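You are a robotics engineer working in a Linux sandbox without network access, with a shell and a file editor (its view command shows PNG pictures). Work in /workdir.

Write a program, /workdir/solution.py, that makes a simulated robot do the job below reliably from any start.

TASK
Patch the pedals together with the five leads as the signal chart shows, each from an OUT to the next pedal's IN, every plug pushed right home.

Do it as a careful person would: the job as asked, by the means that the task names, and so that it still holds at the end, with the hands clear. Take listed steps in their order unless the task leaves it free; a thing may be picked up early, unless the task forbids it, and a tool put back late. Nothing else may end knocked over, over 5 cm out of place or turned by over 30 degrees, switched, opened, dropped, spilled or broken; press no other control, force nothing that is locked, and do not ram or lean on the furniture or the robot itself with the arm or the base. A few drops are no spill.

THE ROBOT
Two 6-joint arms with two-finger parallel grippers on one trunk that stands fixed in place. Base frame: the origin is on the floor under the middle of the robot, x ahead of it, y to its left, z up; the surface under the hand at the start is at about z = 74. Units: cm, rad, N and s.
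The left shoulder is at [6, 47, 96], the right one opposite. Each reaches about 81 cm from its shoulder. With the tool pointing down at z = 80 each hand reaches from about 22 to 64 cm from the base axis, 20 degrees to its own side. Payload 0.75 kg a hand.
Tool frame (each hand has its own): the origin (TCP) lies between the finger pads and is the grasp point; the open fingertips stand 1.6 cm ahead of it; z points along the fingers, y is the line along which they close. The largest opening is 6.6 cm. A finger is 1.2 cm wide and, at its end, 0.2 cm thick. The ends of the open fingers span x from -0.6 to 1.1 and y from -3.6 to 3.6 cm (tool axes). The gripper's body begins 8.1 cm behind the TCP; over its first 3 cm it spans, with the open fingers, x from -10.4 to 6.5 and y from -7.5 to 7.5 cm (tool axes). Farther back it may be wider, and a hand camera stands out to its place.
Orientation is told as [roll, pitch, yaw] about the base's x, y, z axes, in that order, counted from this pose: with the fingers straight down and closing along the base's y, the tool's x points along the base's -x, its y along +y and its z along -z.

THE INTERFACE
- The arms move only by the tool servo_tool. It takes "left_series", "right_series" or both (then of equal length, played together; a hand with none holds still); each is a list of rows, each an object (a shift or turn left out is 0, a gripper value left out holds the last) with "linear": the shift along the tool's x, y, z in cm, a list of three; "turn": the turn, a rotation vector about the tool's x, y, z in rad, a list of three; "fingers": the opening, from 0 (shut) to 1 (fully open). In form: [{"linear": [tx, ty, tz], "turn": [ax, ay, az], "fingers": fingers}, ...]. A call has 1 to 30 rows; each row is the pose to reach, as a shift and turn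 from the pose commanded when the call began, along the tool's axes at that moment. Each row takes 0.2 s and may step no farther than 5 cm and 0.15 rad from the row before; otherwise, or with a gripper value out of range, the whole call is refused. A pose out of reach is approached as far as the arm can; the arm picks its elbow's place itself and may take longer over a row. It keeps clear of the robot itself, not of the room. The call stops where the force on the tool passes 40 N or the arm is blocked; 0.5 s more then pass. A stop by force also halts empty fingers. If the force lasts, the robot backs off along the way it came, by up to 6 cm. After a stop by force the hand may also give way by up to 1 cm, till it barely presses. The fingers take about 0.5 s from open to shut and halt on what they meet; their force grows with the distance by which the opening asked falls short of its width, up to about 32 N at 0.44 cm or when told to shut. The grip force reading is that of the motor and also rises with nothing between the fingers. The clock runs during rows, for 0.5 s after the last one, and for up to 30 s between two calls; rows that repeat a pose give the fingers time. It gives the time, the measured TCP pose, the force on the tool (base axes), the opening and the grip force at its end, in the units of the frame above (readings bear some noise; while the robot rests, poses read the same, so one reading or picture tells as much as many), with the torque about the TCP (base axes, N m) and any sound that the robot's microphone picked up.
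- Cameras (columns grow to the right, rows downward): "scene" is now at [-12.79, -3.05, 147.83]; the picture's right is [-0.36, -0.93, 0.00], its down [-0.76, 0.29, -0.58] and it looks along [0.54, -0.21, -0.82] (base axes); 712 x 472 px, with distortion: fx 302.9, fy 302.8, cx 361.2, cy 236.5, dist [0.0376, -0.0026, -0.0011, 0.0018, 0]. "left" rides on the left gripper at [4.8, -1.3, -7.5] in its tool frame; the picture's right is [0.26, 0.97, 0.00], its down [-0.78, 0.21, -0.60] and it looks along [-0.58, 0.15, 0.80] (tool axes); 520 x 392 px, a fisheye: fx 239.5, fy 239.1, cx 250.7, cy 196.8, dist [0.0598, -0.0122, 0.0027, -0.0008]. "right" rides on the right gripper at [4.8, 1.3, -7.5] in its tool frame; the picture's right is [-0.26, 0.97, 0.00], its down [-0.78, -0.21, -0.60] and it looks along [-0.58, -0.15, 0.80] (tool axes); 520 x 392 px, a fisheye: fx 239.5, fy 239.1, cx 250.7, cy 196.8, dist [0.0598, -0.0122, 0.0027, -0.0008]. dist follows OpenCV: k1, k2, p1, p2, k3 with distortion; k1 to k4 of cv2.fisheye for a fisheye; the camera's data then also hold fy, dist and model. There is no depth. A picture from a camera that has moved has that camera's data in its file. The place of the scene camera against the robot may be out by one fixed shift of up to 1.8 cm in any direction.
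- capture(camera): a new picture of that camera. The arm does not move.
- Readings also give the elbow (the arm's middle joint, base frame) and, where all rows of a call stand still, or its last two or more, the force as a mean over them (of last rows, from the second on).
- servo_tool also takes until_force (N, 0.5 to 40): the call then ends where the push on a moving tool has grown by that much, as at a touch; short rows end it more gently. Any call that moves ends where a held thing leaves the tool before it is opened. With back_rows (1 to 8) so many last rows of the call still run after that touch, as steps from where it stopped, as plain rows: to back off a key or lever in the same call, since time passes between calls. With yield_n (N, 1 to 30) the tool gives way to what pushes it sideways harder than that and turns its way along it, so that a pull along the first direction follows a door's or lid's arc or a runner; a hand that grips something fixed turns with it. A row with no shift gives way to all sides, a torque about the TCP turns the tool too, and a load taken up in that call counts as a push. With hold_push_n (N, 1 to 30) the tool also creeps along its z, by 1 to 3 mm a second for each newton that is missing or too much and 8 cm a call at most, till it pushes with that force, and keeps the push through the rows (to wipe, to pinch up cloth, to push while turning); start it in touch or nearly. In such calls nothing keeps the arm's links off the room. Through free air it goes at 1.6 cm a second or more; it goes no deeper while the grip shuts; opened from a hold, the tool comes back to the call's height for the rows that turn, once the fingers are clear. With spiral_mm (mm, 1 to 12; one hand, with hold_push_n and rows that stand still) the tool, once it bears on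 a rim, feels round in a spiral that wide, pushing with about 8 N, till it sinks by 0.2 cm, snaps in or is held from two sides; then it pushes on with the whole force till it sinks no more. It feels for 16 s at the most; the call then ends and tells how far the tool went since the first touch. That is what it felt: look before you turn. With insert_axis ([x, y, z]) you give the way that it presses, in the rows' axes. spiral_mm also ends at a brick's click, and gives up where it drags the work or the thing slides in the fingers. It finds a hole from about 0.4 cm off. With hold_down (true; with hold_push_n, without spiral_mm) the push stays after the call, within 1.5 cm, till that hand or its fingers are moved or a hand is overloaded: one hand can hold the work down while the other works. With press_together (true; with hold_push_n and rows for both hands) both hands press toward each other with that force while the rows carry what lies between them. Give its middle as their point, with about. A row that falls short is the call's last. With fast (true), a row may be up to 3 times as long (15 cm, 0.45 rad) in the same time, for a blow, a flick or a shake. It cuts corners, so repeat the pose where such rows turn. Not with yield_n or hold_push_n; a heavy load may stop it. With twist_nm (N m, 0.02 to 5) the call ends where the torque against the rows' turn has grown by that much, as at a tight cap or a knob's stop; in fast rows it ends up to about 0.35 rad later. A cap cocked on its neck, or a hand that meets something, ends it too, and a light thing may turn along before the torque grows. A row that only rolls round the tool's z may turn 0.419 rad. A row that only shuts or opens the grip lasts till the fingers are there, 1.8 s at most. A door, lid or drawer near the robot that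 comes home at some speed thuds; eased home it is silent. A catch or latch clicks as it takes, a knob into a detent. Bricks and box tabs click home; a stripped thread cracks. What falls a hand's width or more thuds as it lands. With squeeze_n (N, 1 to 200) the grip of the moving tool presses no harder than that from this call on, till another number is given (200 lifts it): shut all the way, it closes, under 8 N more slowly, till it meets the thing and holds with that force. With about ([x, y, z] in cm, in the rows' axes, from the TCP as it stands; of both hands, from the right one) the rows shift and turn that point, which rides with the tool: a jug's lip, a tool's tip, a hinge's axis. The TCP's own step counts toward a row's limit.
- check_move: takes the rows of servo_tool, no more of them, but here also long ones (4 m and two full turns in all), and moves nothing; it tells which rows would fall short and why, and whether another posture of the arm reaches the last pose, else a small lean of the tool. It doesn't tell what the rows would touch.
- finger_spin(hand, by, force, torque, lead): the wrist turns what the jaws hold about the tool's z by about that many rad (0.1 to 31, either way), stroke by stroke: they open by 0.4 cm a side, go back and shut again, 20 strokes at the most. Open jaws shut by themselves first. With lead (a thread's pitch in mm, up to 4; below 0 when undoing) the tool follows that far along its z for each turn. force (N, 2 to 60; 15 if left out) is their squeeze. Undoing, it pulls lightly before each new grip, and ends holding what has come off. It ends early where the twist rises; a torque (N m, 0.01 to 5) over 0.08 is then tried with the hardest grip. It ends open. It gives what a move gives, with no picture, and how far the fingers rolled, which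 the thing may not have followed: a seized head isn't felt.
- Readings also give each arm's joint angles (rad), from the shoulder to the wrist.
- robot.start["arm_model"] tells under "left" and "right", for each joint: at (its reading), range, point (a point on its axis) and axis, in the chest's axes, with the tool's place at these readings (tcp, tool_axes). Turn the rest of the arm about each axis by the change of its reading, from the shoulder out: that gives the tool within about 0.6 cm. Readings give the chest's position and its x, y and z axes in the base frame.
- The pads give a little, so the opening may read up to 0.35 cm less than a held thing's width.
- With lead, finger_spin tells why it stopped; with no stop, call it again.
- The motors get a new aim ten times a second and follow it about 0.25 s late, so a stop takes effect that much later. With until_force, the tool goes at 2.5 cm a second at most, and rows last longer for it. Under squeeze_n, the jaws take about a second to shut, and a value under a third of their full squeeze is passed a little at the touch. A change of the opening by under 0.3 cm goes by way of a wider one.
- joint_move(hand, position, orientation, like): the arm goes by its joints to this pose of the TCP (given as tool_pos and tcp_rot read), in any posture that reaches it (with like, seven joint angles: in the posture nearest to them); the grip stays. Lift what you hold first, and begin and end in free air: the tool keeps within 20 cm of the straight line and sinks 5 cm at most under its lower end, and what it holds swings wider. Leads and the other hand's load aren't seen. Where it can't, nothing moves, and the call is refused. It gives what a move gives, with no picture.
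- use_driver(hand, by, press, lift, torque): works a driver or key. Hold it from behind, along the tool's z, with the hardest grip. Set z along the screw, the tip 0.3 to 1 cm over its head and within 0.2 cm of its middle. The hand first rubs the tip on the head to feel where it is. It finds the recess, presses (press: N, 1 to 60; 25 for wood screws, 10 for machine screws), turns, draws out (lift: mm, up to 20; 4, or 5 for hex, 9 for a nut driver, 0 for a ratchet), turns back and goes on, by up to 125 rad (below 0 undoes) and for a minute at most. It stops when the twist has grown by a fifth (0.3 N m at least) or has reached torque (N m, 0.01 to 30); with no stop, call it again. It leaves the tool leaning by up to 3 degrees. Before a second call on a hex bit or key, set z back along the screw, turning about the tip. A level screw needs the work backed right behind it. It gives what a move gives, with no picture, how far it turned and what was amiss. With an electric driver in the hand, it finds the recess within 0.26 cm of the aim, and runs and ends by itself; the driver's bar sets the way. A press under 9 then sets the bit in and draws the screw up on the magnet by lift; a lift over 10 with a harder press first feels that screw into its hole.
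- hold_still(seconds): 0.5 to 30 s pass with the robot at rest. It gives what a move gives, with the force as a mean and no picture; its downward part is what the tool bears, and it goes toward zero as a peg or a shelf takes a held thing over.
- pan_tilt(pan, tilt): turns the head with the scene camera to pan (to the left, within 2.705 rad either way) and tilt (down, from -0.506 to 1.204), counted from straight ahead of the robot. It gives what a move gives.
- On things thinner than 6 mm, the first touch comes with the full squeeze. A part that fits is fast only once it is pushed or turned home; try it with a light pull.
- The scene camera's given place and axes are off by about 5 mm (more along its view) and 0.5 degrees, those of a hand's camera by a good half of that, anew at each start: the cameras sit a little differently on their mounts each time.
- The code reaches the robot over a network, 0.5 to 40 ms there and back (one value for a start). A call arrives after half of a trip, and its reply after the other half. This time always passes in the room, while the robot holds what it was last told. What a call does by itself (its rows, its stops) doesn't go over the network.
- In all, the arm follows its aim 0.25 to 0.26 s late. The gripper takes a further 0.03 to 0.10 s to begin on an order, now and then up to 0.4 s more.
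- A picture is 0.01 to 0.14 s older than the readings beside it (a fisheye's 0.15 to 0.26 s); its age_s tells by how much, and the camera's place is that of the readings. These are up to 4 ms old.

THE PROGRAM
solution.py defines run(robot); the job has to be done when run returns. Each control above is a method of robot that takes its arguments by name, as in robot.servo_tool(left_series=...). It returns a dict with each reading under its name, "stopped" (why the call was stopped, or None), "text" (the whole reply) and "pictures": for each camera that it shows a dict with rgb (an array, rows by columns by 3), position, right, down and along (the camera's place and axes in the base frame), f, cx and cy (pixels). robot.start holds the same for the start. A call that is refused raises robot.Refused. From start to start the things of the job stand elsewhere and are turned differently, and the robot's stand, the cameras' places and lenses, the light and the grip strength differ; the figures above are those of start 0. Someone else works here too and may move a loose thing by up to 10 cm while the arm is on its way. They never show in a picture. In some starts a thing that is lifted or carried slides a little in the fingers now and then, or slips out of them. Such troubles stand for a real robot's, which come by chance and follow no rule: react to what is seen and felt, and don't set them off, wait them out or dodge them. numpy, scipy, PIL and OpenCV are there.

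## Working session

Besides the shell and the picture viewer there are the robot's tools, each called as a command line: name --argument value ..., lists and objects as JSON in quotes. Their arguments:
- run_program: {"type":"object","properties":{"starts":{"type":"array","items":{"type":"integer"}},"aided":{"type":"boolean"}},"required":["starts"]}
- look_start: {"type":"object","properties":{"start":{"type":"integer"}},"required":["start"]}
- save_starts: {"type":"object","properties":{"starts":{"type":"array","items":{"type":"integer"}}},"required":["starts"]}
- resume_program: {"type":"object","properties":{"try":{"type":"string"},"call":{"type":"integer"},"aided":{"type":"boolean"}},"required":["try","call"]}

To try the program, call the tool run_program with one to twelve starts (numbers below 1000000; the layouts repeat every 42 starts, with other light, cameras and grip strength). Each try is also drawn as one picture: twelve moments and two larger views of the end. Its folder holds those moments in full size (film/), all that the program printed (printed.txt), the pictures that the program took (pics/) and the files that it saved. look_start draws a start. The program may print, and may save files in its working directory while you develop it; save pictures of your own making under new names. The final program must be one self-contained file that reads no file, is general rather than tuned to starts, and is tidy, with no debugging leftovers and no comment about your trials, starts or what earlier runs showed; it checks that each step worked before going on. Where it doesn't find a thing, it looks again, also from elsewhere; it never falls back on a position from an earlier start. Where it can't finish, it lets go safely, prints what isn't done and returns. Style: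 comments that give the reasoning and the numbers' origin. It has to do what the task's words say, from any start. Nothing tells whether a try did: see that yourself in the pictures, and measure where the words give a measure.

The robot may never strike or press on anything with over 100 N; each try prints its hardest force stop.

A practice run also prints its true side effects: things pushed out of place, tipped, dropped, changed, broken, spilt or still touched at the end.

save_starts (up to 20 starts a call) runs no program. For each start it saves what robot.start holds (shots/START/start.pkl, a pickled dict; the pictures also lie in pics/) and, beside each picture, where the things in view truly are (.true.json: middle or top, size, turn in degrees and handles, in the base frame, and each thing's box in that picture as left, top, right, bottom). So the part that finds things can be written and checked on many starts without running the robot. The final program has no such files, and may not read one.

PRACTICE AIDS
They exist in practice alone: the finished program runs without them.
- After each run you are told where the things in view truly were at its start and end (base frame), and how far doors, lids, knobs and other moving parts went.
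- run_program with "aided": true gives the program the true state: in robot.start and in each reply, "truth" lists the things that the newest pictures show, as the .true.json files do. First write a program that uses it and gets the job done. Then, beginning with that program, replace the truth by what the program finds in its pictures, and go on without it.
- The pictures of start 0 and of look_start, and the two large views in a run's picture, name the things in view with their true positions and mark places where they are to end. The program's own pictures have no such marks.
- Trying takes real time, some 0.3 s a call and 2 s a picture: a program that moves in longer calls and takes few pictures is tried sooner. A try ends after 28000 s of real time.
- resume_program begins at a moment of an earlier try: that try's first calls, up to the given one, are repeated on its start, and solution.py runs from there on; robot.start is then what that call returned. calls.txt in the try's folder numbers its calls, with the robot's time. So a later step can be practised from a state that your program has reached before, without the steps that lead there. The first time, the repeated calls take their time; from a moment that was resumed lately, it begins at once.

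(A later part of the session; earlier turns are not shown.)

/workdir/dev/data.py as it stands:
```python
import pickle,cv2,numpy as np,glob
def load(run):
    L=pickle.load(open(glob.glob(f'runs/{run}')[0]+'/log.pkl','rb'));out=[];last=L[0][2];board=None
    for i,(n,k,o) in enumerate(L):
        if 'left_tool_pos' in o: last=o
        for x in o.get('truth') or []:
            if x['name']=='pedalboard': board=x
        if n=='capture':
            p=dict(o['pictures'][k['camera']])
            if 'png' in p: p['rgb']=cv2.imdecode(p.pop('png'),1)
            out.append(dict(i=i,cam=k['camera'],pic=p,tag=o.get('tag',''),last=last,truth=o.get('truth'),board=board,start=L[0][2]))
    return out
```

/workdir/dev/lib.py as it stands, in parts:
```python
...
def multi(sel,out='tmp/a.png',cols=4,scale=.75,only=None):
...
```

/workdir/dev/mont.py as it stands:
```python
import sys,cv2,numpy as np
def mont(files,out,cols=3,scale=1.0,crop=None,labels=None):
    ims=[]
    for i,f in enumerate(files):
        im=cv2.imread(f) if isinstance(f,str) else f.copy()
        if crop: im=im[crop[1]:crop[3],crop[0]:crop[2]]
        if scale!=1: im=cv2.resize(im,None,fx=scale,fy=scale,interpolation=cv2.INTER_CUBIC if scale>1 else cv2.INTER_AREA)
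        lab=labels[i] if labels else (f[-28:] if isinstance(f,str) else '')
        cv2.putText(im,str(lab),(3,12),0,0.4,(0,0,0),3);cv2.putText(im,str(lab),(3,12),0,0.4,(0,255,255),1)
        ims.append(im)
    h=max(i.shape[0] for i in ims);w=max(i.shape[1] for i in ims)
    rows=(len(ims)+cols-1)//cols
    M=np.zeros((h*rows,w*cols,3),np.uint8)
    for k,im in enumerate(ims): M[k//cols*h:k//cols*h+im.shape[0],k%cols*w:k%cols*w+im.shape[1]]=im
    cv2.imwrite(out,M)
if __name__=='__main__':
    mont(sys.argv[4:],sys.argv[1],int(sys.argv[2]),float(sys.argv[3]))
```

```bash
cd /workdir && sed -n 420,750p src/e_job.py
```

```text
        raised = self.touch_down(arm, *over(0, along, opening))
        if handle == GRIP:
            self.take_hold(arm, lead, pose, pitch)
        else:
            self.shut_on(arm, lead, .12, .7)  # the cable is 0.46 thick and the shaft 0.64, less what the pads give
            self.grip = Grip(arm, lead, pose, pitch, view)
        self.misses.pop()
        # Squarely on the barrel the opening reads 1.15 or more. It is less where the plug lay up on a cable.
        return handle == GRIP and raised < .35 and self.grip.width > 1.09 - .02 * self.setbacks

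    def carry(self, *move, **options):
        self.grip.arm.go(*move, **options)
        if not self.grip.holds():
            raise Trouble(f'the {self.grip.lead} plug slipped out of the fingers')

    def way_out(self, height):
        """Poses that bring the held plug from where it is to this height, in front of the board."""
        (place, axes), via = self.grip.arm.pose(), []
        if self.seated and self.board.local(place)[0] > -18:
            # Backward first, so that the shaft comes out from under whatever hangs over it.
            for length in (4.5, 2.5):
                back = place + .7 * UP - length * (axes @ self.grip.axis)
                if self.crowding(back, axes) <= self.crowding(place, axes):
                    via, place = [(place + .7 * UP, axes), (back, axes)], back
                    break
        via.append((np.r_[place[:2], max(height, place[2])], axes))
        beyond = self.board.local(place)[0] + 8
        return via + [(via[-1][0] - beyond * ahead(self.board.pose[3]), axes)] * int(beyond > 0)

    def hoist(self, jack, side):
        """Draw the held lead up out of the others till it hangs free, and let it down on one side of its jack."""
        grip, arm = self.grip, self.grip.arm

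        def over(pose, height):
            raised = np.r_[pose[:2], height, pose[3]]
            leans = {roll: grip.tool_for(raised, -arm.side * roll) for roll in span(0, .9, .15)}
            return leans[min(leans, key=lambda roll: arm.strain(*leans[roll], 54) + 5 * roll ** 2)]

        via, top = self.way_out(83), TABLE_Z + LEAD_LENGTH
        start = np.r_[via[-1][0], grip.pose()[3]]
        self.carry(*over(start, top), via=via + [over(start, 92), over(start, 102)], speed=2)
        self.overview()  #D
        # The tail hangs 10 behind the held plug, and has to come down well clear of the platform.
        forward = np.clip(PLATFORM[1, 0] + 20 - self.board.plug(jack, -8, 16 * side)[0], 0, 7)
        self.carry(*over(self.board.plug(jack, forward - 8, 16 * side), top), speed=2)
        self.overview()  #D
        # It lands on its tip. Drawn toward the jack then, it lies down pointing away from its cable.
        down = [over(self.board.plug(jack, forward * share - 8, aside * side), height)
                for share, aside, height in ((1, 15, top - 2), (.8, 8, top - 8), (.4, 6, 94), (0, 6, 85))]
        self.carry(*down[-1], via=down[:-1], speed=2)
        self.overview()  #D

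    def lay_down(self, jack):
        """Lay the held plug on a free spot of the table, toward its jack, to be gripped afresh."""
        grip, board, now = self.grip, self.board, self.grip.pose()
        others = [(outline(poses), 3.5) for lead, poses in self.plugs.items() if lead != grip.lead]
        others += [(outline([board.plug(end) for end in link]), 4) for link in self.links
                   if all(end in self.seated for end in link)]
        tied = [board.offset(end) for end, lead in self.seated.items() if lead == grip.lead]
        spots = []
        for depth, left in grid(span(-16, -8, 2), board.local(now[:3])[1] + span(-18, 18, 1.5)):
            pose = np.r_[laid(board.pose, np.array([[depth, left, 0]]))[0, 0, :2], TABLE_Z + PLUG_RADIUS, board.pose[3]]
            cost = .003 * (left - board.offset(jack)) ** 2 + .003 * np.sum((pose[:2] - now[:2]) ** 2)
            for end in tied:
                pose[3] += splay(left - end)
                cost += .3 * max(abs(abs(left - end) - 11) - 3, 0) ** 2
            spots.append((cost + sum(hindrance(points, pose, room) for points, room in others), pose))
        spots.sort(key=lambda spot: spot[0])
        leans = [(self.lean_at_plug(grip.arm, pose, grip.pitch), cost, pose) for cost, pose in spots[:40]]
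        (_, roll), _, pose = min(leans, key=lambda lean: lean[0][0] + lean[1])
        place, axes = grip.tool_for(pose, roll)
        say('LAY DOWN', grip.lead, pose)  #D
        self.carry(place + 1.2 * UP, axes, via=self.way_out(83) + [(np.r_[place[:2], 83], axes)], speed=2)
        grip.arm.go(place + .2 * UP, axes, speed=.5, free=False)

    def let_go(self, arm):
        arm.fingers(2.5)
        self.grip = None

    @contextlib.contextmanager
    def handling(self, arm, jack):
        """Steps with a plug in hand that end by letting go. If one fails, a free plug is laid down first."""
        try:
            yield
        except (Trouble, self.robot.Refused):
            if self.grip and self.grip.holds() and jack not in self.seated:
                self.lay_down(jack)
            raise
        finally:
            self.let_go(arm)

    # ------------------------------------------------------------ plugging in

    def look_past(self):
        """A picture by the hand that holds a plug, with that plug masked, after seeing how it sits by now."""
        grip = self.grip
        view, pose = self.look(grip.arm), grip.pose()
        stayed, slid = (match_bent(view, pose, grip.looks, starts, (.1, .04, 0, .03)) for starts in
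                        (np.zeros(4), grid(span(-1.6, 1.6, .2), [0], [0], span(-.3, .3, .1))))
        # A ring behind the plug can pass for its tip, so a slide has to fit clearly better to be believed.
        (slide, _, _, nod), score = slid if slid[1] > stayed[1] + .08 + .03 * self.setbacks else stayed
        say('  in hand %.2f nod %.2f score %.2f' % (slide, nod, score), 'SLID' * bool(abs(slide) > .17 or abs(nod) > .045))  #D
        if not self.convincing(score, .35) or abs(slide) > .8 or abs(nod) > .25:
            raise Trouble(f'the {grip.lead} plug has slid in the fingers')
        for corners in plug_corners(pose):
            view.hide(corners)
        if abs(slide) > .17 or abs(nod) > .045:  # more than the match is out by
            tilt = nod * UP @ grip.arm.pose()[1]
            grip.middle = grip.middle + slide * grip.axis - GRIP * tilt
            grip.axis = (grip.axis + tilt) / np.hypot(1, nod)
        return view

    def before(self, jack, roll, gap, left=0., up=0.):
        """The tool's pose with the held plug's tip this far from a jack, and so much to its left and above it."""
        return self.grip.tool_for(self.board.plug(jack, -gap, left, up), roll)

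    def tip_depth(self, jack):
        return (self.grip.pose()[:3] - self.board.jack(jack)) @ ahead(self.board.pose[3]) + TIP

    def push(self, jack, roll, left=0., up=0.):
        """Push along the jack's axis, harder by steps while the plug stalls: (depth reached, whether it snapped).

        The jack's spring gives at about 10 N and the loose board at little more, so no more is used than it takes.
        """
        grip, arm, way = self.grip, self.grip.arm, ahead(self.board.pose[3])
        force, depth, snapped = 0., self.tip_depth(jack), False
        limit = max(HOME_DEPTH + .45, depth + 1)  # with no snap by then, it is the board that moves
        for _ in range(30):
            step = .15 if snapped else .4 if force or depth < .6 else .6
            place, axes = self.before(jack, roll, -depth - step, left, up)
            reply = arm.press(place, axes, way, force, axes @ grip.tip)
            gain = self.tip_depth(jack) - depth
            depth += gain
            say('  push %.0f depth %.2f' % (force, depth), 'off', self.board.local(arm.pose()[0] - place + self.board.pose[:3])[1:], 'rot', np.degrees(turn_of(arm.pose()[1] @ axes.T)).round(1), np.round(arm.get('force')), 'TRUE', true_miss(grip.lead, self.board.offset(jack)))  #D
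            if snapped:
                break
            snapped = 'snap' in reply['text']  # one more step then presses it right home
            if not grip.holds():
                break
            # The joints' friction alone reads up to 30 N, so a stop on force is no reason to give up.
            stalled = gain < .15
            if not snapped and (depth > limit or stalled and force >= (4 if depth < 1 else 18)):
                break
            force += 2 * (stalled and not snapped)
        arm.relax()
        return depth, snapped

    def pull(self, jack, roll):
        """Draw the held plug out of its jack, harder by steps while it stalls."""
        grip, way, force, popped = self.grip, -ahead(self.board.pose[3]), 0., False
        # The spring lets go with a pop about half way out. If it doesn't, it is the board that moves.
        while not popped and force <= 18 and grip.holds() and self.tip_depth(jack) > .5:
            depth = self.tip_depth(jack)
            place, axes = self.before(jack, roll, .4 - depth)
            popped = 'pop' in grip.arm.press(place, axes, way, force, axes @ grip.tip)['text']
            say('  pull %.0f depth %.2f' % (force, self.tip_depth(jack)), np.round(grip.arm.get('force')), 'TRUE', true_miss(grip.lead, self.board.offset(jack)))  #D
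            force += 2 * (self.tip_depth(jack) > depth - .15)
        grip.arm.relax()
        if not popped:
            raise Trouble(f'the {grip.lead} plug does not come out of {self.board.name(jack)}')
        del self.seated[jack]
        grip.arm.go(*self.before(jack, roll, 1), speed=.4, free=False)

    def insert(self, jack, roll):
        """Take the held plug to its jack, find that from above and close by, and push; returns if it snapped."""
        arm = self.grip.arm
        # Lined up, the ring is half behind a finger; it shows between the two from a little aside.
        aside = .8 * (arm.mount[0] + arm.camera_shift)[1]
        via, inward = self.way_out(self.before(jack, roll, 4, 0, 4.5)[0][2]), -np.sign(self.board.offset(jack))
        expected, places = self.board, [self.board.jack(jack)]
        for gap, left, up in ((4, 0, 4.5), (5, 2.5, 3.5), (8, 6, 4.5)):
            self.carry(*self.before(jack, roll, gap, aside + left * inward, up), via=via, speed=2)
            if self.sight_board(self.look_past(), jack, 2.5):
                # A jack far from where it was expected may be a false match, so it has to show there twice.
                if min(np.linalg.norm(self.board.jack(jack) - place) for place in places) < 1:
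                    break
                places.append(self.board.jack(jack))
            self.board, via = expected, []
        else:
            raise Trouble('the jacks are no longer where they were')
        via = [self.before(jack, roll, 4.5, aside, up) for up in (3, 0)]
        # The jack takes a plug that is 0.2 off. The picture tells the height least well, so that is varied first.
        for left, up in ((0, 0), (0, .25), (0, -.25), (.25, 0), (-.25, 0)):
            self.carry(*self.before(jack, roll, 3.5, aside), via=via, speed=1.2)
            # If a hanging cable keeps hiding the ring, its neighbours have to do.
            if jack not in self.sight_board(self.look_past(), jack, .8) and self.setbacks < 2:
                raise Trouble(f'{self.board.name(jack)} does not show ahead of the {self.grip.lead} plug')
            for gap in (2, 1.1, .5):
                self.carry(*self.before(jack, roll, gap, left, up), speed=.6)
            say('  aim', left, up, self.board.local(self.grip.pose()[:3] + TIP * ahead(self.grip.pose()[3])) - (0, self.board.offset(jack), 0), 'TRUE', true_miss(self.grip.lead, self.board.offset(jack)))  #D
            depth, snapped = self.push(jack, roll, left, up)
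            if depth > 1.2:  # on the rim, the give of the arm and the pads makes up less than this
                return snapped
            say('RIM')  #D
            via = [self.before(jack, roll, 2, left, up), self.before(jack, roll, 4.5, aside)]
        self.carry(*via[-1], via=via[:1], speed=1.2)
        raise Trouble(f'the {self.grip.lead} plug does not find {self.board.name(jack)}')

    def depth_of(self, arm, jack, roll):
        """How deep a plug sits in its jack, as seen from above. A jack that shows empty is noted as such."""
        lead, axes = self.seated[jack], attitude(.3, self.board.pose[3], roll)
        for back, up in ((1.5, 7), (4, 8), (-1, 9)):
            place = grip_place(self.board.plug(jack, HOME_DEPTH - back), axes) + up * UP
            now, now_axes = arm.pose()
            arm.go(place, axes, via=[(now + max(place[2] - 2 - now[2], 0) * UP, now_axes)], speed=2.5)
            view = self.look(arm)
            if self.sight_board(view, jack, 1.5):
                points, tints = plug_template(view.eye, self.board.plug(jack), lead, .1)
                outside = points[:, 0] < .1
                change, score = match_bent(view, self.board.plug(jack), [(points[outside], tints[outside])],
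                                           grid(span(-2.6, .4, .2), [0], [0], [0]), (.1, .05, .02, 0))
                say('  seat', jack, change, round(score, 2), 'TRUE', true_miss(lead, self.board.offset(jack)))  #D
                if self.convincing(score, .5) and abs(change[1]) < .5:
                    return HOME_DEPTH + change[0]
                if jack in find_jacks(view, self.board, .5):
                    del self.seated[jack]
                    break
        raise Trouble(f'the {lead} plug is not to be seen in {self.board.name(jack)}')

    def grip_seated(self, arm, jack, depth, pitch, roll):
        """Grip a plug in its jack, a little farther back than usual since its depth is only seen, not felt."""
        pose = self.board.plug(jack, depth)
        axes = attitude(pitch, pose[3], roll)
        place = grip_place(pose, axes, along=GRIP - .5)
        arm.go(place, axes, via=[(place + 5 * UP, axes)], speed=1.2, opening=2.5)
        self.take_hold(arm, self.seated[jack], pose, pitch)

    def make_sure(self, jack, snapped=True):
        """See that a plug sits right home; if it stands out or has not snapped, grip it there and push again."""
        _, arm, pitch, roll = self.choose((self.lean_at_jack, jack))
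        self.make_way_for(arm)
        for _ in range(5):
            depth = self.depth_of(arm, jack, roll)
            if depth > HOME_DEPTH - .15 and snapped:  # one that has not passed the spring stands out by 0.5 or more
                return
            say('NOT HOME', jack, depth)  #D
            # A grip that misses is tried again after a new look.
            with contextlib.suppress(Trouble), self.handling(arm, jack):
                self.grip_seated(arm, jack, depth, pitch, roll)
                self.push(jack, roll)
                snapped = True  # a plug that was home already makes no sound, so now the picture decides
        raise Trouble(f'the {self.seated[jack]} plug does not go home in {self.board.name(jack)}')

    def plug_in(self, lead, pose, jack, hoist_to=0):
        """Put a loose plug into a jack. One that is awkward to reach is only moved to a better place."""
        cost, arm, pitch, first_roll, roll = self.choose((self.lean_at_plug, pose), (self.lean_at_jack, jack))
        easier = self.choose((self.lean_at_plug, pose)) if cost > 7 else None
        moving = easier is not None and easier[0] + self.choose((self.lean_at_jack, jack))[0] < cost - 5
        if moving:
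            _, arm, pitch, first_roll = easier
        with self.handling(arm, jack):
            if not self.pick(arm, lead, pose, pitch, first_roll) or moving:
                raise Trouble(f'the {lead} plug lay awkwardly')
            if hoist_to:
                self.hoist(jack, hoist_to)
            snapped = self.insert(jack, roll)
        self.seated[jack] = lead
        self.make_sure(jack, snapped)
        self.setbacks = 0
        say('RESULT', lead, jack)  #D

    def start_over(self, jack, other):
        """Pull a lead's one seated plug and hoist the lead, which draws its other plug out into the open."""
        _, arm, pitch, roll = self.choose((self.lean_at_jack, jack))
        self.make_way_for(arm)
        say('START OVER', jack)  #D
        with self.handling(arm, jack):
            self.grip_seated(arm, jack, self.depth_of(arm, jack, roll), pitch, roll)
            self.pull(jack, roll)
            self.setbacks = 0
            self.hoist(jack, np.sign(self.board.offset(other) - self.board.offset(jack)))
            self.lay_down(jack)

    def step(self):
        """Put in the second plug of a lead that is half done, or else begin another lead."""
        self.survey()
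        for link in self.links:
            for jack, other in (link, link[::-1]):
                if jack not in self.seated and other in self.seated:
                    lead = self.seated[other]
                    if self.setbacks >= 5 and self.setbacks % 2:  # by turns with more tries at the loose plug
                        return self.start_over(other, jack)
                    if lead not in self.plugs:
                        self.search([lead], (self.board.offset(jack) + self.board.offset(other)) / 2)
                    return self.plug_in(lead, self.plugs[lead][0], jack)
        if not self.plugs:
            self.search([lead for lead in LEADS if lead not in self.seated.values()], 0)
        for lead, poses in self.plugs.items():
            if len(poses) == 1:
                self.find_partner(lead)
        done = [link for link in self.links if link[0] in self.seated]
        self.plug_in(*plan(self.board, self.links, done, self.plugs, self.find_crossings(), self.tangled,
                           lambda lead, pose: 2 * len(self.missed(lead, pose))))

    def inspect(self):
        """Look at every plug once more, since later work may have pulled at its lead."""
        self.find_board_again()
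        for jack in sorted(self.seated):
            self.make_sure(jack)
        self.park()

    def work(self):
        """Go on from whatever the cameras show after each trouble, until done or plainly getting nowhere."""
        troubles = []
        while len(troubles) < 30 and self.setbacks < 12:
            try:
                if not self.ready:
                    self.prepare()
                elif len(self.seated) < 2 * len(self.links):
                    self.step()
                else:
                    self.inspect()
                    print('All five leads are patched, and every plug was seen right home.')
                    print(len(troubles), 'troubles')  #D
                    return
            except (Trouble, self.robot.Refused) as trouble:
                troubles.append(trouble)
                self.setbacks += 1
                say('TROUBLE', trouble)  #D
        for arm in self.arms:
            with contextlib.suppress(Trouble, self.robot.Refused):
                self.let_go(arm)
                self.park(arm)
        empty = [self.board.name(jack) for link in self.links for jack in link if jack not in self.seated]
        print(f"Not done: {troubles[-1]}. Jacks without their plug: {', '.join(empty) if self.links else 'all'}.")


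def run(robot):
    Job(robot).work()
```

```bash
cd /workdir && cat src/d_plan.py && cut -c1-200 runs/031_start356/say.txt | sed -n 1,110p
```

```text
# ---------------------------------------------------------------- planning

def body(pose):
    """Points along a plug, seen from above."""
    return pose[:2] + np.outer(span(-3, 3, 1), ahead(pose[3])[:2])


def cable(poses):
    """Roughly where a lead's cable runs, from plug to plug: two legs of 11 and, between them, a half circle."""
    first, last = (pose[:2] - 4.5 * ahead(pose[3])[:2] for pose in (poses[0], poses[-1]))
    heading = poses[0][3] + wrapped(poses[-1][3] - poses[0][3]) / 2
    apart = (first - last) @ leftward(heading)[:2]
    centre = (first + last) / 2 - np.sqrt(max(11 ** 2 - (abs(apart) / 2 - 2.6) ** 2, 0)) * ahead(heading)[:2]
    bend = centre + 2.6 * ahead(heading + np.copysign(span(.5, 1.5, .1) * np.pi, apart))[:, :2]
    return np.vstack([np.linspace(first, bend[0], 15), bend[1:-1], np.linspace(bend[-1], last, 15)])


def outline(poses):
    return np.vstack([cable(poses)] + [body(pose) for pose in poses])


def share_along(poses, point):
    """How far along a lead's cable a point lies, from 0 at its first plug to 1 at its last."""
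    distances = np.linalg.norm(cable(poses) - point, axis=1)
    return distances.argmin() / (len(distances) - 1)


def hindrance(points, pose, room):
    """From 0 to about room: how far these points come into the room that fingers need around a plug."""
    return max(room - np.linalg.norm(points[:, None] - body(pose), axis=-1).min(), 0) ** 2 / room


def splay(apart):
    """How far a loose plug turns away from the other of its lead when they are this far apart."""
    return np.sign(apart) * np.interp(abs(apart), (5, 8, 11, 15), (0, .25, .7, .9))


def landing(board, jack, pose):
    """Where the second plug of a lead gets to from this pose while the first is put into a jack.

    The cable is a springy U. If the first plug moves away sideways, it opens into a V and the second
    stays back, at most 14.5 to the side. If not, the U shoves the second plug up to the board.
    """
    depth, left, height = board.local(pose[:3]) - (0, board.offset(jack), 0)
    apart = np.sign(left) * np.interp(abs(left), (0, 5, 7, 12, 18), (1, 8, 10.5, 12, 14.5))
    depth = np.interp(abs(left), (5, 7, 12, 18), (-4, *[min(.6 * depth - 2.3, -5)] * 2, -9.5))
    place = laid(board.pose, np.array([[depth, board.offset(jack) + apart, height]]))[0, 0]
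    return np.r_[place, board.pose[3] + splay(apart)]


def side_of(first, second):
    """1 if the second plug lies to the left of the first, else -1."""
    return np.copysign(1, (second[:3] - first[:3]) @ leftward(first[3]))


def plan(board, links, done, plugs, crossed, tangled, failures):
    """Which plug of which untouched lead goes into which jack next: (lead, pose, jack, side to hoist to or 0).

    Any lead fits any link, so all orders are weighed by how free each plug will lie when its turn
    comes: of the leads still on the table, and of the finished ones that hang over it. Tangled leads
    are hoisted clear of the table; the others are drawn across it.
    """
    hanging = {link: outline([board.plug(jack) for jack in link]) for link in links}
    lying = {lead: outline(poses) for lead, poses in plugs.items()}

    def snag(lead, plug, other):
        """A lead that lies on the lifted one slides off if it crosses near the tail, or near an end of its own."""
        shares = [abs(1 - plug - share_along(plugs[lead], point)) + .5 - abs(share_along(plugs[other], point) - .5)
                  for upper, lower, point in crossed if (upper, lower) == (other, lead)]
        return 20 * max(shares, default=0) ** 2

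    @functools.cache
    def costs(lead, plug, link, jack):
        """The cost of this start in itself, and what each other lead and each other link adds to it."""
        first, second = plugs[lead][plug], plugs[lead][plug - 1]
        side = side_of(first, second)
        if lead in tangled:
            second = board.plug(jack, -17.5, 12.5 * side)  # where the hanging tail comes down
        left, other_left = (board.local(pose[:3])[1] - board.offset(jack) for pose in (first, second))
        landed = landing(board, jack, second)
        wrong_side = other_left * (board.offset(sum(link) - jack) - board.offset(jack)) < 0
        twisted = other_left * side <= 0
        # It is best if the lead has not far to go sideways, and its other plug ends up aside, toward its own jack.
        own = .003 * left ** 2 + .2 * np.clip(9 - abs(other_left), 0, 5) ** 2 + 3 * wrong_side + 3 * twisted
        dragged = [second + (landed - second) * share for share in (.33, .67)]

        def added(points, room):
            return (hindrance(points, first, room) + hindrance(points, landed, room + .5)
                    + .4 * max(hindrance(points, pose, room) for pose in dragged))

        return own + failures(lead, first), {
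            **{other: added(lying[other], 2.5) + snag(lead, plug, other) for other in lying},
            **{other: added(hanging[other], 3.5) for other in links}}

    @functools.cache
    def best(leads, hung):
        choices = []
        for lead, link in itertools.product(leads, set(links) - hung):
            rest = best(leads - {lead}, hung | {link})[0]
            for plug, jack in itertools.product(range(len(plugs[lead])), link):
                own, added = costs(lead, plug, link, jack)
                choices.append((rest + own + sum(added[other] for other in (leads - {lead}) | hung), lead, plug, jack))
        return min(choices, default=(0.,))

    _, lead, plug, jack = best(frozenset(plugs), frozenset(done))
    first, second = plugs[lead][plug], plugs[lead][plug - 1]
    say('plan', lead, plug, jack, 'HOIST' if lead in tangled else '', 'snag', [round(snag(lead, plug, o), 1) for o in plugs])  #D
    return lead, first, jack, side_of(first, second) * (lead in tangled)


# The platform that the arms stand on, and points on the outside of a hand (tool axes).
PLATFORM = np.array([[-30, -70, 60], [18., 70, 83]])
HAND = np.vstack([grid((-10.4, -3, 6.5), (-2.5, 2.5), (-8.1, -11)), grid((-3, 3), (-7.5, -4, 4, 7.5), (-8.1, -11))]
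                 + [np.linspace(piece[:4], piece[4:], 6).reshape(-1, 3)
                    for opening, side in grid((0, 1.4, 2.8), (1, -1)) for piece in finger_pieces(opening, side)])
BLOCKED = 4  # the cost of crowding at which the hand touches something


def clearance(points, low, high):
    """The least distance of the points from a box, negative inside."""
    outside = np.maximum(low - points, points - high)
    return np.min(np.linalg.norm(np.maximum(outside, 0), axis=1) + np.minimum(outside.max(1), 0))


def grip_place(pose, axes, opening=0., along=GRIP):
    """Where the tool stands with its pads on a plug's barrel and its lowest fingertip level with its underside."""
    tips = grid((-.15, 1.05), (-opening / 2, opening / 2), [1.6]) @ axes.T
    height = pose[2] - PLUG_RADIUS - tips[:, 2].min()
    # The pads meet the barrel at the height of its axis, 0.45 to the camera's side of the tool's z.
    pad = axes @ (.45, 0, 0) + axes[:, 2] * (pose[2] - height - .45 * axes[2, 0]) / axes[2, 2]
    return pose[:3] + along * ahead(pose[3]) - pad
1 left to [ 33.  44. 100.] err [ 0.06 -0.1  -0.14] rot [-0.3  0.3 -0.1] dq [-1.  6. -1.  6. -1. -4.] way [-1 -1  1 -1 -1 -1] c [  4. -16.  -5.  -6.   2.   7.] w [ 2. 18.  6.  5.  4.  3.] F [13. -2.  4
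2 right to [ 33. -44. 100.] err [ 0.08 -0.01  0.01] rot [ 0.2  0.1 -0. ] dq [-4.  4. -4.  4.  2. -5.] way [-1  1  1  1 -1 -1] c [  7. -14.  -4.  -1.   1.   8.] w [ 2. 17.  7.  4.  4.  3.] F [1. 2. 2.]
8 fingers [ 0.49  0.27 -0.52] [-0.5 -1.2  1.3 -0.9 -0.3  1.2 -0.5  1. ]
9 left to [44.  17.4 88.6] err [ 0.02 -0.06  0.18] rot [-0.2 -0.  -0.3] dq [ -1.  -4.  -1.   7.  -3. -11.] way [ 1  1 -1 -1 -1  1] c [  3. -16.  -3. -10.   7.  13.] w [ 2. 18.  6.  5.  3.  4.] F [-8. 
11 left to [38.6  3.6 90.6] err [-0.07  0.32 -0.25] rot [0.5 0.2 0.6] dq [ 1. -0.  7. -9.  9. 15.] way [ 1  1 -1  1 -1 -1] c [  1. -16.  -7.  -6.   3.   6.] w [ 2. 18.  6.  7.  4.  6.] F [-8. 13.  1.]
13 left to [43.8 11.9 83.1] err [-0.07 -0.18  0.14] rot [-0.3 -0.1  0.1] dq [ 3. -2. -1.  1. -1.  4.] way [-1  1 -1  1  1 -1] c [  0. -15.  -5.  -7.   2.   5.] w [ 2. 18.  6.  7.  3.  6.] F [-11.  10.
15 left to [ 33.  44. 100.] err [ 0.19  0.03 -0.1 ] rot [ 0.  -0.2 -0.3] dq [-1.  4. -0. -1. -8. -5.] way [-1 -1 -1 -1  1 -1] c [  3. -16.  -5.  -4.   6.  11.] w [ 2. 19.  6.  6.  4.  5.] F [ 4. -1. -
15 calibrated left [-0.54 -0.29 -0.27  3.39 -0.87 -1.7 ] [ 0.26 -0.44 -0.01] [ 0.49  0.27 -0.52] 0.20702000346813776
19 fingers [-0.34 -0.31  0.68] [-2.7 -1.5  1.4 -2.3  0.9  1.4  0.5  2.5]
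20 right to [ 43.  -14.6  88.6] err [-0.26  0.06  0.09] rot [ 0.3  0.3 -0.1] dq [ 3. -6.  4.  9.  1. -1.] way [ 1  1 -1 -1  1  1] c [  2. -12.  -4.  -6.   1.   7.] w [ 1. 17.  7.  4.  4.  2.] F [ -8. 
22 right to [38.4 -0.4 90.6] err [-0.01 -0.11 -0.08] rot [-0.1  0.3 -0.4] dq [-1.  0.  1.  4.  4.  3.] way [ 1  1 -1  1 -1 -1] c [  2. -13.  -4.  -9.  -0.   8.] w [ 1. 17.  7.  3.  4.  2.] F [ -6. -15
24 right to [43.2 -9.1 83.1] err [-0.08  0.18  0.19] rot [-0.1 -0.5  0.1] dq [  7.  -2.  -1. -14.   2.  12.] way [-1  1  1  1  1 -1] c [ -1. -12.  -5.  -2.  -0.   3.] w [ 3. 17.  6.  5.  4.  4.] F [1.
26 right to [ 33. -44. 100.] err [ 0.23 -0.03 -0.06] rot [ 0.4  0.  -0.2] dq [-8.  7. -5.  7. -4. -7.] way [-1 -1  1 -1  1 -1] c [  8. -14.  -4.  -2.   0.  10.] w [ 2. 19.  6.  5.  4.  3.] F [10.  3. 
26 calibrated right [-1.23 -0.04  0.68  4.11  1.94 -1.04] [ 1.4  -1.44  0.37] [-0.34 -0.31  0.68] 0.3361881234356474
27 board 0.95 [0. 0. 0. 0.] None
28 board 0.95 [0. 0. 0. 0.] None
28   seen blue [40.62  1.7  74.65  0.05] 0.9
28   seen green [ 34.11 -18.88  74.65   0.02] 0.87
28   seen green [ 34.29 -24.15  74.65   0.01] 0.85
28   seen yellow [44.85 23.42 74.65  0.05] 0.82
28   seen red [42.66 32.63 74.65  0.42] 0.82
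28   seen red [40.45 37.35 74.65  0.43] 0.81
28   seen blue [40.64 -3.03 74.65  0.07] 0.8
28   seen white [44.67 -9.26 74.65 -0.3 ] 0.8
28   seen white [ 43.29 -12.88  74.65  -0.91] 0.79
28   seen yellow [44.95 18.17 74.65  0.07] 0.79
29 left to [34.4  2.3 89.1] err [0.03 0.17 0.01] rot [ 0.6 -0.2  0.5] dq [  1.  -2.   2. -11.   3.  13.] way [ 1  1 -1  1  1  1] c [ -0. -17.  -4.   1.   2.  -3.] w [ 1. 18.  6.  7.  3.  2.] F [-14.  
30 CROSS ('blue', 'white') [('blue', array([30.1, -4.3])), ('white', array([36.1, -4. ]))]
31 left to [ 33.  44. 100.] err [ 0.22 -0.14  0.03] rot [-0.4 -0.4 -0.2] dq [ 0.  2. -3.  6. -7. -4.] way [-1 -1  1 -1  1 -1] c [  2. -16.  -4.  -0.   5.   2.] w [ 1. 18.  5.  7.  4.  2.] F [12. -2.  
31 plan blue 0 3 HOIST snag [0, 0, 0, 0, np.float64(0.9)]
31 choose [(0.0, 'left', array([18.,  0., -0.]))]
32 left to [39.2  1.6 83.3] err [0.2  0.06 0.41] rot [ 0.1 -0.3  0.3] dq [-2. -3. -8. -4. 11.  1.] way [ 1  1  1 -1 -1  1] c [  1. -16.  -0.   6.   0.  -1.] w [ 1. 18.  6.  6.  6.  2.] F [ 3. -4.  6.]
33   hover [40.59  1.7  74.65  0.04] 0.89
35 left to [39.2  1.6 77.5] err [ 0.03 -0.03  0.05] rot [-0.1 -0.   0.2] dq [-0. -0. -1.  1.  0.  3.] way [ 1  1  1 -1 -1  1] c [  1. -16.  -0.   7.   1.  -3.] w [ 1. 18.  6.  6.  6.  2.] F [ 2. -5.  
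37   low [40.72  1.72 74.65  0.04] 0.85 grip -1.5 2.5
38 left to [39.3  1.7 77.3] err [-0.18 -0.02 -0.13] rot [0.  0.3 0. ] dq [ 2.  1.  1.  4. -0. -0.] way [-1  1 -1 -1 -1  0] c [  1. -17.   1.   5.   1.  -3.] w [ 1. 18.  5.  7.  6.  2.] F [-11.  17.   
39 left to [39.3  1.7 76.8] err [-0.03 -0.2   0.09] rot [-0.2 -0.1 -0.4] dq [ 2. -1. -2.  2. -4. -6.] way [-1  1 -1 -1 -1  1] c [  1. -17.   1.   5.   1.  -3.] w [ 1. 18.  5.  7.  6.  2.] F [-2.  3.  
40 left to [39.3  1.7 76.6] err [-0.09 -0.08 -0.07] rot [ 0.1  0.2 -0.4] dq [ 1.  2. -3.  4.  2. -9.] way [-1  1  1 -1  0  1] c [  1. -17.   1.   5.   1.  -3.] w [ 1. 18.  5.  7.  6.  2.] F [-3.  5.  
41 left to [39.3  1.7 76.3] err [-0.09 -0.02 -0.  ] rot [ 0.2  0.2 -0.4] dq [ 1.  1. -2.  3.  4. -9.] way [-1  1  1 -1 -1  1] c [  1. -17.   1.   5.   1.  -3.] w [ 1. 18.  5.  7.  6.  2.] F [-1.  1.  
42 left to [39.3  1.7 76. ] err [-0.14  0.   -0.04] rot [ 0.2  0.2 -0.4] dq [ 2.  0.  1.  2.  3. -7.] way [-1  1  1 -1 -1  1] c [  1. -17.   1.   5.   1.  -3.] w [ 1. 18.  5.  7.  6.  2.] F [-2.  2.  
43 left to [39.3  1.7 75.7] err [-0.1  -0.08  0.25] rot [ 0.1  0.2 -0.4] dq [  1.  -4.  -3.   5.   7. -11.] way [-1  1 -1 -1 -1  1] c [  1. -17.   1.   5.   1.  -3.] w [ 1. 18.  5.  7.  6.  2.] F [-11
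44 left to [39.3  1.7 75.4] err [-0.08 -0.12  0.54] rot [ 0.  -0.1 -0.4] dq [  3. -10.  -1.   2.   9.  -9.] way [-1  1  1 -1 -1  1] c [  1. -17.   1.   5.   1.  -3.] w [ 1. 18.  5.  7.  6.  2.] F [-7.
45   touch 0.14 usual 0.40
47   held 1.16 [ 0.03  0.01 -0.01  0.  ] 0.81 None
48 left to [ 37.5   2.1 112.2] err [-0.33 -0.17 -0.3 ] rot [ 0.2  0.7 -0.4] dq [ 3.  3.  2. 10.  4. -1.] way [-1 -1  1  1 -1 -1] c [ -0. -17.  -2.  -4.  -1.   0.] w [ 1. 18.  5.  2.  6.  2.] F [ 13. -
50 left to [ 38.3  -1.7 112.1] err [-0.1   0.01 -0.13] rot [ 0.3  0.2 -0.1] dq [ 1.  1.  1. -0.  5. -0.] way [-1  1 -1  1 -1 -1] c [ -0. -18.  -2.  -4.  -2.   2.] w [ 1. 16.  4.  2.  6.  2.] F [-13.  
52 left to [38.6  7.5 86.3] err [ 0.16 -0.22  0.43] rot [-0.7 -0.1  0.1] dq [-2. -4. -8.  5.  1. -3.] way [ 1  1  1 -1 -1  1] c [ -0. -16.   3.  -5.  -1.   1.] w [ 1. 17.  5.  3.  6.  2.] F [ 1. -3.  
54 left to [42.8 12.6 84.4] err [-0.13 -0.09 -0.05] rot [ 0.1 -0.1 -0.1] dq [ 4.  1.  1. -3. -0.  4.] way [-1  1  1  1 -1 -1] c [ -2. -16.   2.  -3.  -1.   2.] w [ 2. 17.  5.  4.  6.  2.] F [-0.  0.  
55   in hand -0.03 nod -0.01 score 0.80 
55   rings [8, 6, 7] [] moved [-0.07  0.01  0.   -0.  ]
56 left to [43.2 12.6 79.9] err [-0.17  0.14 -0.13] rot [-0.1  0.2 -0. ] dq [-1. -2.  9.  4. -6. -2.] way [-1  1 -1  1  1 -1] c [ -1. -15.  -2.  -3.  -1.   2.] w [ 2. 17.  8.  4.  6.  2.] F [-11.  11.
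57   in hand 0.00 nod -0.01 score 0.81 
57   rings [3, 6, 7] [] moved [0.12 0.03 0.   0.  ]
58 left to [44.8 13.4 79.9] err [-0.03 -0.05 -0.08] rot [-0.1  0.1 -0.1] dq [-0.  2. -0.  5. -2. -6.] way [-1  1 -1  1  1 -1] c [ -1. -16.  -2.  -6.  -1.   4.] w [ 1. 17.  8.  3.  5.  2.] F [-11.  11.
59 left to [45.7 13.4 79.9] err [-0.04 -0.06 -0.05] rot [-0.2 -0.   0. ] dq [ 1.  0.  2.  0. -4.  2.] way [-1  1 -1  1  1 -1] c [ -1. -16.  -2.  -6.  -0.   4.] w [ 1. 17.  8.  3.  6.  2.] F [-13.  12.
60 left to [46.3 13.3 79.9] err [-0.01 -0.05  0.02] rot [-0.1 -0.3  0.2] dq [ 2. -1.  3. -6. -4. 11.] way [-1  1 -1  1  1 -1] c [ -2. -16.  -3.  -4.   1.   3.] w [ 2. 17.  8.  3.  7.  2.] F [-13.  13.
60   aim 0 0 [-0.51 -0.03  0.02] TRUE 
61   push 0 depth -0.11 off [-0.05  0.1 ] rot [-0.1 -0.1 -0. ] [-12.  12.   3.] TRUE 
62   push 0 depth 0.25 off [-0.09  0.05] rot [-0.  -0.1 -0. ] [-12.  12.   3.] TRUE 
63   push 0 depth 0.66 off [-0.    0.02] rot [-0.1 -0.1 -0. ] [-13.  12.   2.] TRUE 
64   push 0 depth 1.12 off [0.01 0.01] rot [-0.2  0.   0. ] [-15.  11.   2.] TRUE 
65   push 0 depth 1.49 off [-0.01 -0.01] rot [-0.1  0.2  0.1] [-17.  14.   4.] TRUE 
66   push 0 depth 1.83 off [-0.01  0.02] rot [-0.1  0.1  0.1] [-17.  14.   4.] TRUE 
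67   push 0 depth 1.97 off [-0.1  -0.05] rot [0.1 0.4 0.4] [-23.  16.   6.] TRUE 
68   push 2 depth 2.01 off [-0.11 -0.05] rot [0.2 0.7 0.3] [-24.  17.   5.] TRUE 
69   push 4 depth 2.04 off [-0.11 -0.03] rot [0.2 0.7 0.4] [-25.  16.   4.] TRUE 
70   push 6 depth 2.09 off [-0.12 -0.03] rot [0.2 0.7 0.4] [-20.   8.   6.] TRUE 
71   push 8 depth 2.16 off [-0.13 -0.06] rot [0.1 0.6 0.4] [-24.  12.   6.] TRUE 
72   push 10 depth 2.59 off [-0.06 -0.06] rot [0.  0.1 0.1] [-22.   9.   2.] TRUE 
73      | heard: snap
73   push 10 depth 2.96 off [-0.07 -0.07] rot [-0.  -0.1  0.3] [-30.  16.   2.] TRUE 
74   push 10 depth 3.13 off [-0.08 -0.07] rot [-0.  -0.2  0.2] [-31.  16.   3.] TRUE 
76 choose [(0.0, 'left', array([18., -0.]))]
77 left to [48.5 13.3 86.8] err [ 0.14  0.25 -0.03] rot [ 0.1 -0.   0.3] dq [-5. -1.  2. -3. -1.  1.] way [ 1 -1  1  1  1 -1] c [ -1. -15.  -4.  -4.   1.   3.] w [ 3. 16.  8.  3.  7.  2.] F [ 14. -12.
78   rings [0, 1, 2, 4, 5] [3] moved [-0.14 -0.1   0.   -0.  ]
78   seat 3 [ 0.08 -0.08 -0.01  0.  ] 0.82 TRUE 
78 RESULT blue 3
79 left to [ 33.  44. 100.] err [ 0.02 -0.01 -0.17] rot [-0.3  0.3 -0.1] dq [-3.  6.  1.  5. -1. -6.] way [-1 -1  1  1  1 -1] c [  4. -17.  -7. -11.  -0.  10.] w [ 2. 16.  7.  3.  7.  2.] F [ 8. -1. -
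80 board 0.95 [-0.01 -0.    0.    0.  ] None
80   seen green [ 34.11 -18.88  74.65   0.02] 0.98
80   seen green [ 34.31 -24.15  74.65   0.02] 0.97
80   seen red [42.68 32.62 74.65  0.42] 0.94
80   seen yellow [44.84 23.4  74.65  0.05] 0.94
80   seen red [40.47 37.37 74.65  0.42] 0.93
80   seen yellow [45.02 18.2  74.65  0.06] 0.9
80   seen white [42.18 -7.4  74.65 -0.56] 0.78
80   seen white [40.07 -9.96 74.65 -1.13] 0.75
80   seen blue [32.23  0.31 74.65 -1.26] 0.75
80 choose [(3.8, 'left', array([ 25.,   0., -20.]))]
81 left to [31.7  1.8 83.4] err [ 0.09 -0.33  0.54] rot [-0.4 -0.8 -0.1] dq [  5.  -6.  -7. -17.  -1.  15.] way [ 1  1  1  1 -1 -1] c [ -2. -15.  -3.   0.   3.   2.] w [ 1. 17.  8.  4.  6.  3.] F [ 2.
82   hover [32.18 -0.01 74.65 -1.3 ] 0.73
84 left to [31.8  1.5 77.6] err [-0.06  0.07 -0.08] rot [ 0.3 -0.1 -0. ] dq [  2.   0.   2. -12.  -1.  10.] way [-1  1  1  1 -1 -1] c [ -2. -15.  -3.   4.   4.  -2.] w [ 1. 17.  8.  4.  6.  3.] F [-0.
86   low [32.23 -0.04 74.65 -1.3 ] 0.71 grip -1.5 2.5
87 left to [31.8  1.5 77.4] err [-0.12  0.12 -0.  ] rot [ 0.2 -0.1 -0.1] dq [ 2. -3.  5. -7.  1.  5.] way [-1  1 -1  1  0 -1] c [ -3. -14.  -5.   6.   4.  -3.] w [ 2. 17. 10.  4.  6.  3.] F [-8. 10.  
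88 left to [31.8  1.5 76.9] err [ 0.06 -0.12  0.11] rot [-0.1  0.1  0.3] dq [ 0.  0. -6. -3.  4.  9.] way [-1  1 -1  1 -1 -1] c [ -3. -14.  -5.   6.   4.  -3.] w [ 2. 17. 10.  4.  6.  3.] F [-7. 10.  
89 left to [31.8  1.5 76.4] err [-0.02  0.01  0.05] rot [-0.2  0.4  0.1] dq [ -3.  -1.  -0.  18.   5. -15.] way [ 0  1  1  1 -1 -1] c [ -3. -14.  -5.   6.   4.  -3.] w [ 2. 17. 10.  4.  6.  3.] F [ 2.
90 left to [31.8  1.5 76.1] err [ 0.02  0.2  -0.09] rot [0.3 0.3 0.1] dq [-3.  0.  2. -0.  5. -0.] way [ 1  1  0 -1 -1  1] c [ -3. -14.  -5.   6.   4.  -3.] w [ 2. 17. 10.  4.  6.  3.] F [-0.  2.  5.]
91 left to [31.8  1.5 75.8] err [ 0.14 -0.14  0.24] rot [-0.2  0.3  0.1] dq [-3. -1. -7.  9.  9. -6.] way [ 1  1 -1  1 -1 -1] c [ -3. -14.  -5.   6.   4.  -3.] w [ 2. 17. 10.  4.  6.  3.] F [-7. 10.  
92   touch 0.18 usual 0.14
94   held 1.21 [ 0.05  0.03 -0.01  0.  ] 0.67 None
95 left to [42.5 -1.7 84.5] err [ 0.02 -0.   -0.05] rot [ 0.3  0.2 -0.2] dq [ -1.   3.  -7.   9.   9. -14.] way [-1  1 -1 -1  1  1] c [ -1. -18.  -0.   3.  -2.   3.] w [ 1. 17.  9.  7.  2.  6.] F [-10
96   in hand 0.00 nod -0.01 score 0.59 
96   rings [11, 9, 2, 10] [] moved [ 0.03 -0.07  0.   -0.  ]
97 left to [43.  -1.8 80. ] err [-0.17 -0.1   0.08] rot [-0.1  0.2  0.1] dq [ 3. -2.  0.  3.  2.  4.] way [-1  1 -1  1  1 -1] c [ -3. -17.  -0.   1.  -2.   2.] w [ 2. 17.  9.  6.  2.  6.] F [-10.  15.
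98   in hand 0.00 nod -0.01 score 0.59 
98   rings [9, 10, 11, 6] [] moved [ 0.19  0.07  0.   -0.01]
99 left to [44.7 -0.9 80. ] err [-0.06 -0.11 -0.02] rot [-0.2  0.4 -0.2] dq [ -1.   2.  -3.  18.  -0. -17.] way [-1  1 -1  1 -1 -1] c [ -2. -18.   1.  -3.  -1.   6.] w [ 1. 17.  8.  3.  2.  4.] F [-13
100 left to [45.6 -0.9 80. ] err [-0.17  0.03 -0.1 ] rot [-0.2  0.1  0. ] dq [ 1. -3. 10.  1. -9.  3.] way [-1  1 -1  1  1 -1] c [ -3. -17.  -1.  -3.   1.   6.] w [ 1. 17.  9.  3.  4.  4.] F [-12.  16
101 left to [46.2 -1.  80. ] err [-0.07 -0.01 -0.02] rot [0.1 0.2 0.3] dq [ 2.  0. -1. -2.  5.  7.] way [-1  1 -1  1  1 -1] c [ -3. -17.  -1.  -3.  -0.   5.] w [ 2. 17.  9.  3.  3.  4.] F [-13.  16.  
101   aim 0 0 [-0.57  0.01 -0.02] TRUE 
```

```bash
cd /workdir && python3 - <<'E'
exec(open('dev/lib.py').read())
multi([('031_start356',[28,30,49,51,53,55,80,82,86,94,96,98]+list(range(112,128)))],cols=4,scale=.8)
E
sed -n 110,260p runs/031_start356/say.txt | grep -v " to \[\|push" | cut -c1-150
```

```text
101   aim 0 0 [-0.57  0.01 -0.02] TRUE 
116      | stopped in row 4 (left hand): the force on the tool passed its limit at 40 N (the readings are from after the stop); the commanded pose is 
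117      | stopped in row 4 (left hand): the force on the tool passed its limit at 40 N (the readings are from after the stop); the commanded pose is 
118      | stopped in row 4 (left hand): the force on the tool passed its limit at 40 N (the readings are from after the stop); the commanded pose is 
119      | stopped in row 4 (left hand): the force on the tool passed its limit at 40 N (the readings are from after the stop); the commanded pose is 
120      | stopped in row 4 (left hand): the force on the tool passed its limit at 40 N (the readings are from after the stop); the commanded pose is 
122 choose [(2.4, 'right', array([25., 20.]))]
125   rings [8, 9, 4, 5] [] moved [-0.25 -0.02  0.    0.01]
125   seat 6 [-0.2  -0.08 -0.01  0.  ] 0.82 TRUE 
125 NOT HOME 6 2.8000000000000003
128   held 1.19 [ 0.03 -0.03  0.    0.  ] 0.73 None
142   rings [4, 5, 8, 9] [6] moved [ 0.02 -0.04  0.    0.  ]
142   seat 6 [-0.2  -0.06 -0.01  0.  ] 0.81 TRUE 
142 NOT HOME 6 2.8000000000000003
145   held 1.19 [-0.05 -0.03  0.    0.  ] 0.73 None
159   rings [8, 9, 4, 5] [] moved [-0.    0.03  0.    0.  ]
159   seat 6 [-0.2  -0.08 -0.01  0.  ] 0.81 TRUE 
159 NOT HOME 6 2.8000000000000003
162   held 1.15 [-0.05 -0.03 -0.01  0.  ] 0.74 None
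170      | stopped in row 3 (right hand): the force on the tool passed its limit at 40 N (the readings are from after the stop); the commanded pose is
172      | stopped in row 3 (right hand): the force on the tool passed its limit at 40 N (the readings are from after the stop); the commanded pose is
176   rings [8, 9, 4, 5] [] moved [ 0.01  0.01  0.   -0.  ]
176   seat 6 [-0.2  -0.05 -0.01  0.  ] 0.81 TRUE 
176 NOT HOME 6 2.8000000000000003
179   held 1.2 [-0.05 -0.01  0.01  0.  ] 0.71 None
187      | stopped in row 4 (right hand): the force on the tool passed its limit at 40 N (the readings are from after the stop); the commanded pose is
189      | stopped in row 4 (right hand): the force on the tool passed its limit at 40 N (the readings are from after the stop); the commanded pose is
193   rings [4, 5, 8, 9] [6] moved [-0.01 -0.    0.    0.  ]
193   seat 6 [-0.2  -0.06 -0.01  0.  ] 0.81 TRUE 
193 NOT HOME 6 2.8000000000000003
196   held 1.18 [ 0.   -0.04  0.01  0.  ] 0.72 None
205      | stopped in row 4 (right hand): the force on the tool passed its limit at 40 N (the readings are from after the stop); the commanded pose is
206      | stopped in row 4 (right hand): the force on the tool passed its limit at 40 N (the readings are from after the stop); the commanded pose is
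208 TROUBLE the blue plug does not go home in DRIVE IN
210 board 0.95 [ 0.02 -0.01  0.    0.  ] None
210   seen green [ 34.12 -18.88  74.65   0.03] 0.99
210   seen green [ 34.31 -24.14  74.65   0.02] 0.97
210   seen red [42.66 32.62 74.65  0.42] 0.94
210   seen yellow [44.83 23.42 74.65  0.05] 0.94
210   seen red [40.46 37.37 74.65  0.42] 0.93
210   seen yellow [44.91 18.17 74.65  0.07] 0.91
212   seen green [ 34.19 -18.89  74.65   0.03] 0.96
212 SEARCH ['white'] [41.12 -8.68] ['green']
213 plan yellow 1 5  snag [0, 0, 0]
213 choose [(1.3, 'left', array([ 25.,   0., -10.]))]
215   hover [45.26 18.07 74.65  0.03] 0.82
219   low [45.36 18.09 74.65  0.03] 0.73 grip -1.5 2.5
225   touch 0.15 usual 0.14
227   held 1.18 [ 0.05  0.01 -0.    0.  ] 0.71 None
229   in hand 0.00 nod -0.01 score 0.68 
229   rings [0, 8, 9] [6] moved [-0.45  0.16  0.    0.02]
229   rings [0, 8, 9] [6] moved [ 0.42 -0.18  0.   -0.02]
229   rings [0, 8, 9] [6] moved [-0.42  0.18  0.    0.02]
231   in hand 0.00 nod -0.01 score 0.72 
231   rings [8, 9, 10, 5] [] moved [ 0.43 -0.14  0.   -0.02]
231   rings [0, 5, 8, 9, 10] [] moved [ 0.05 -0.01  0.   -0.  ]
```

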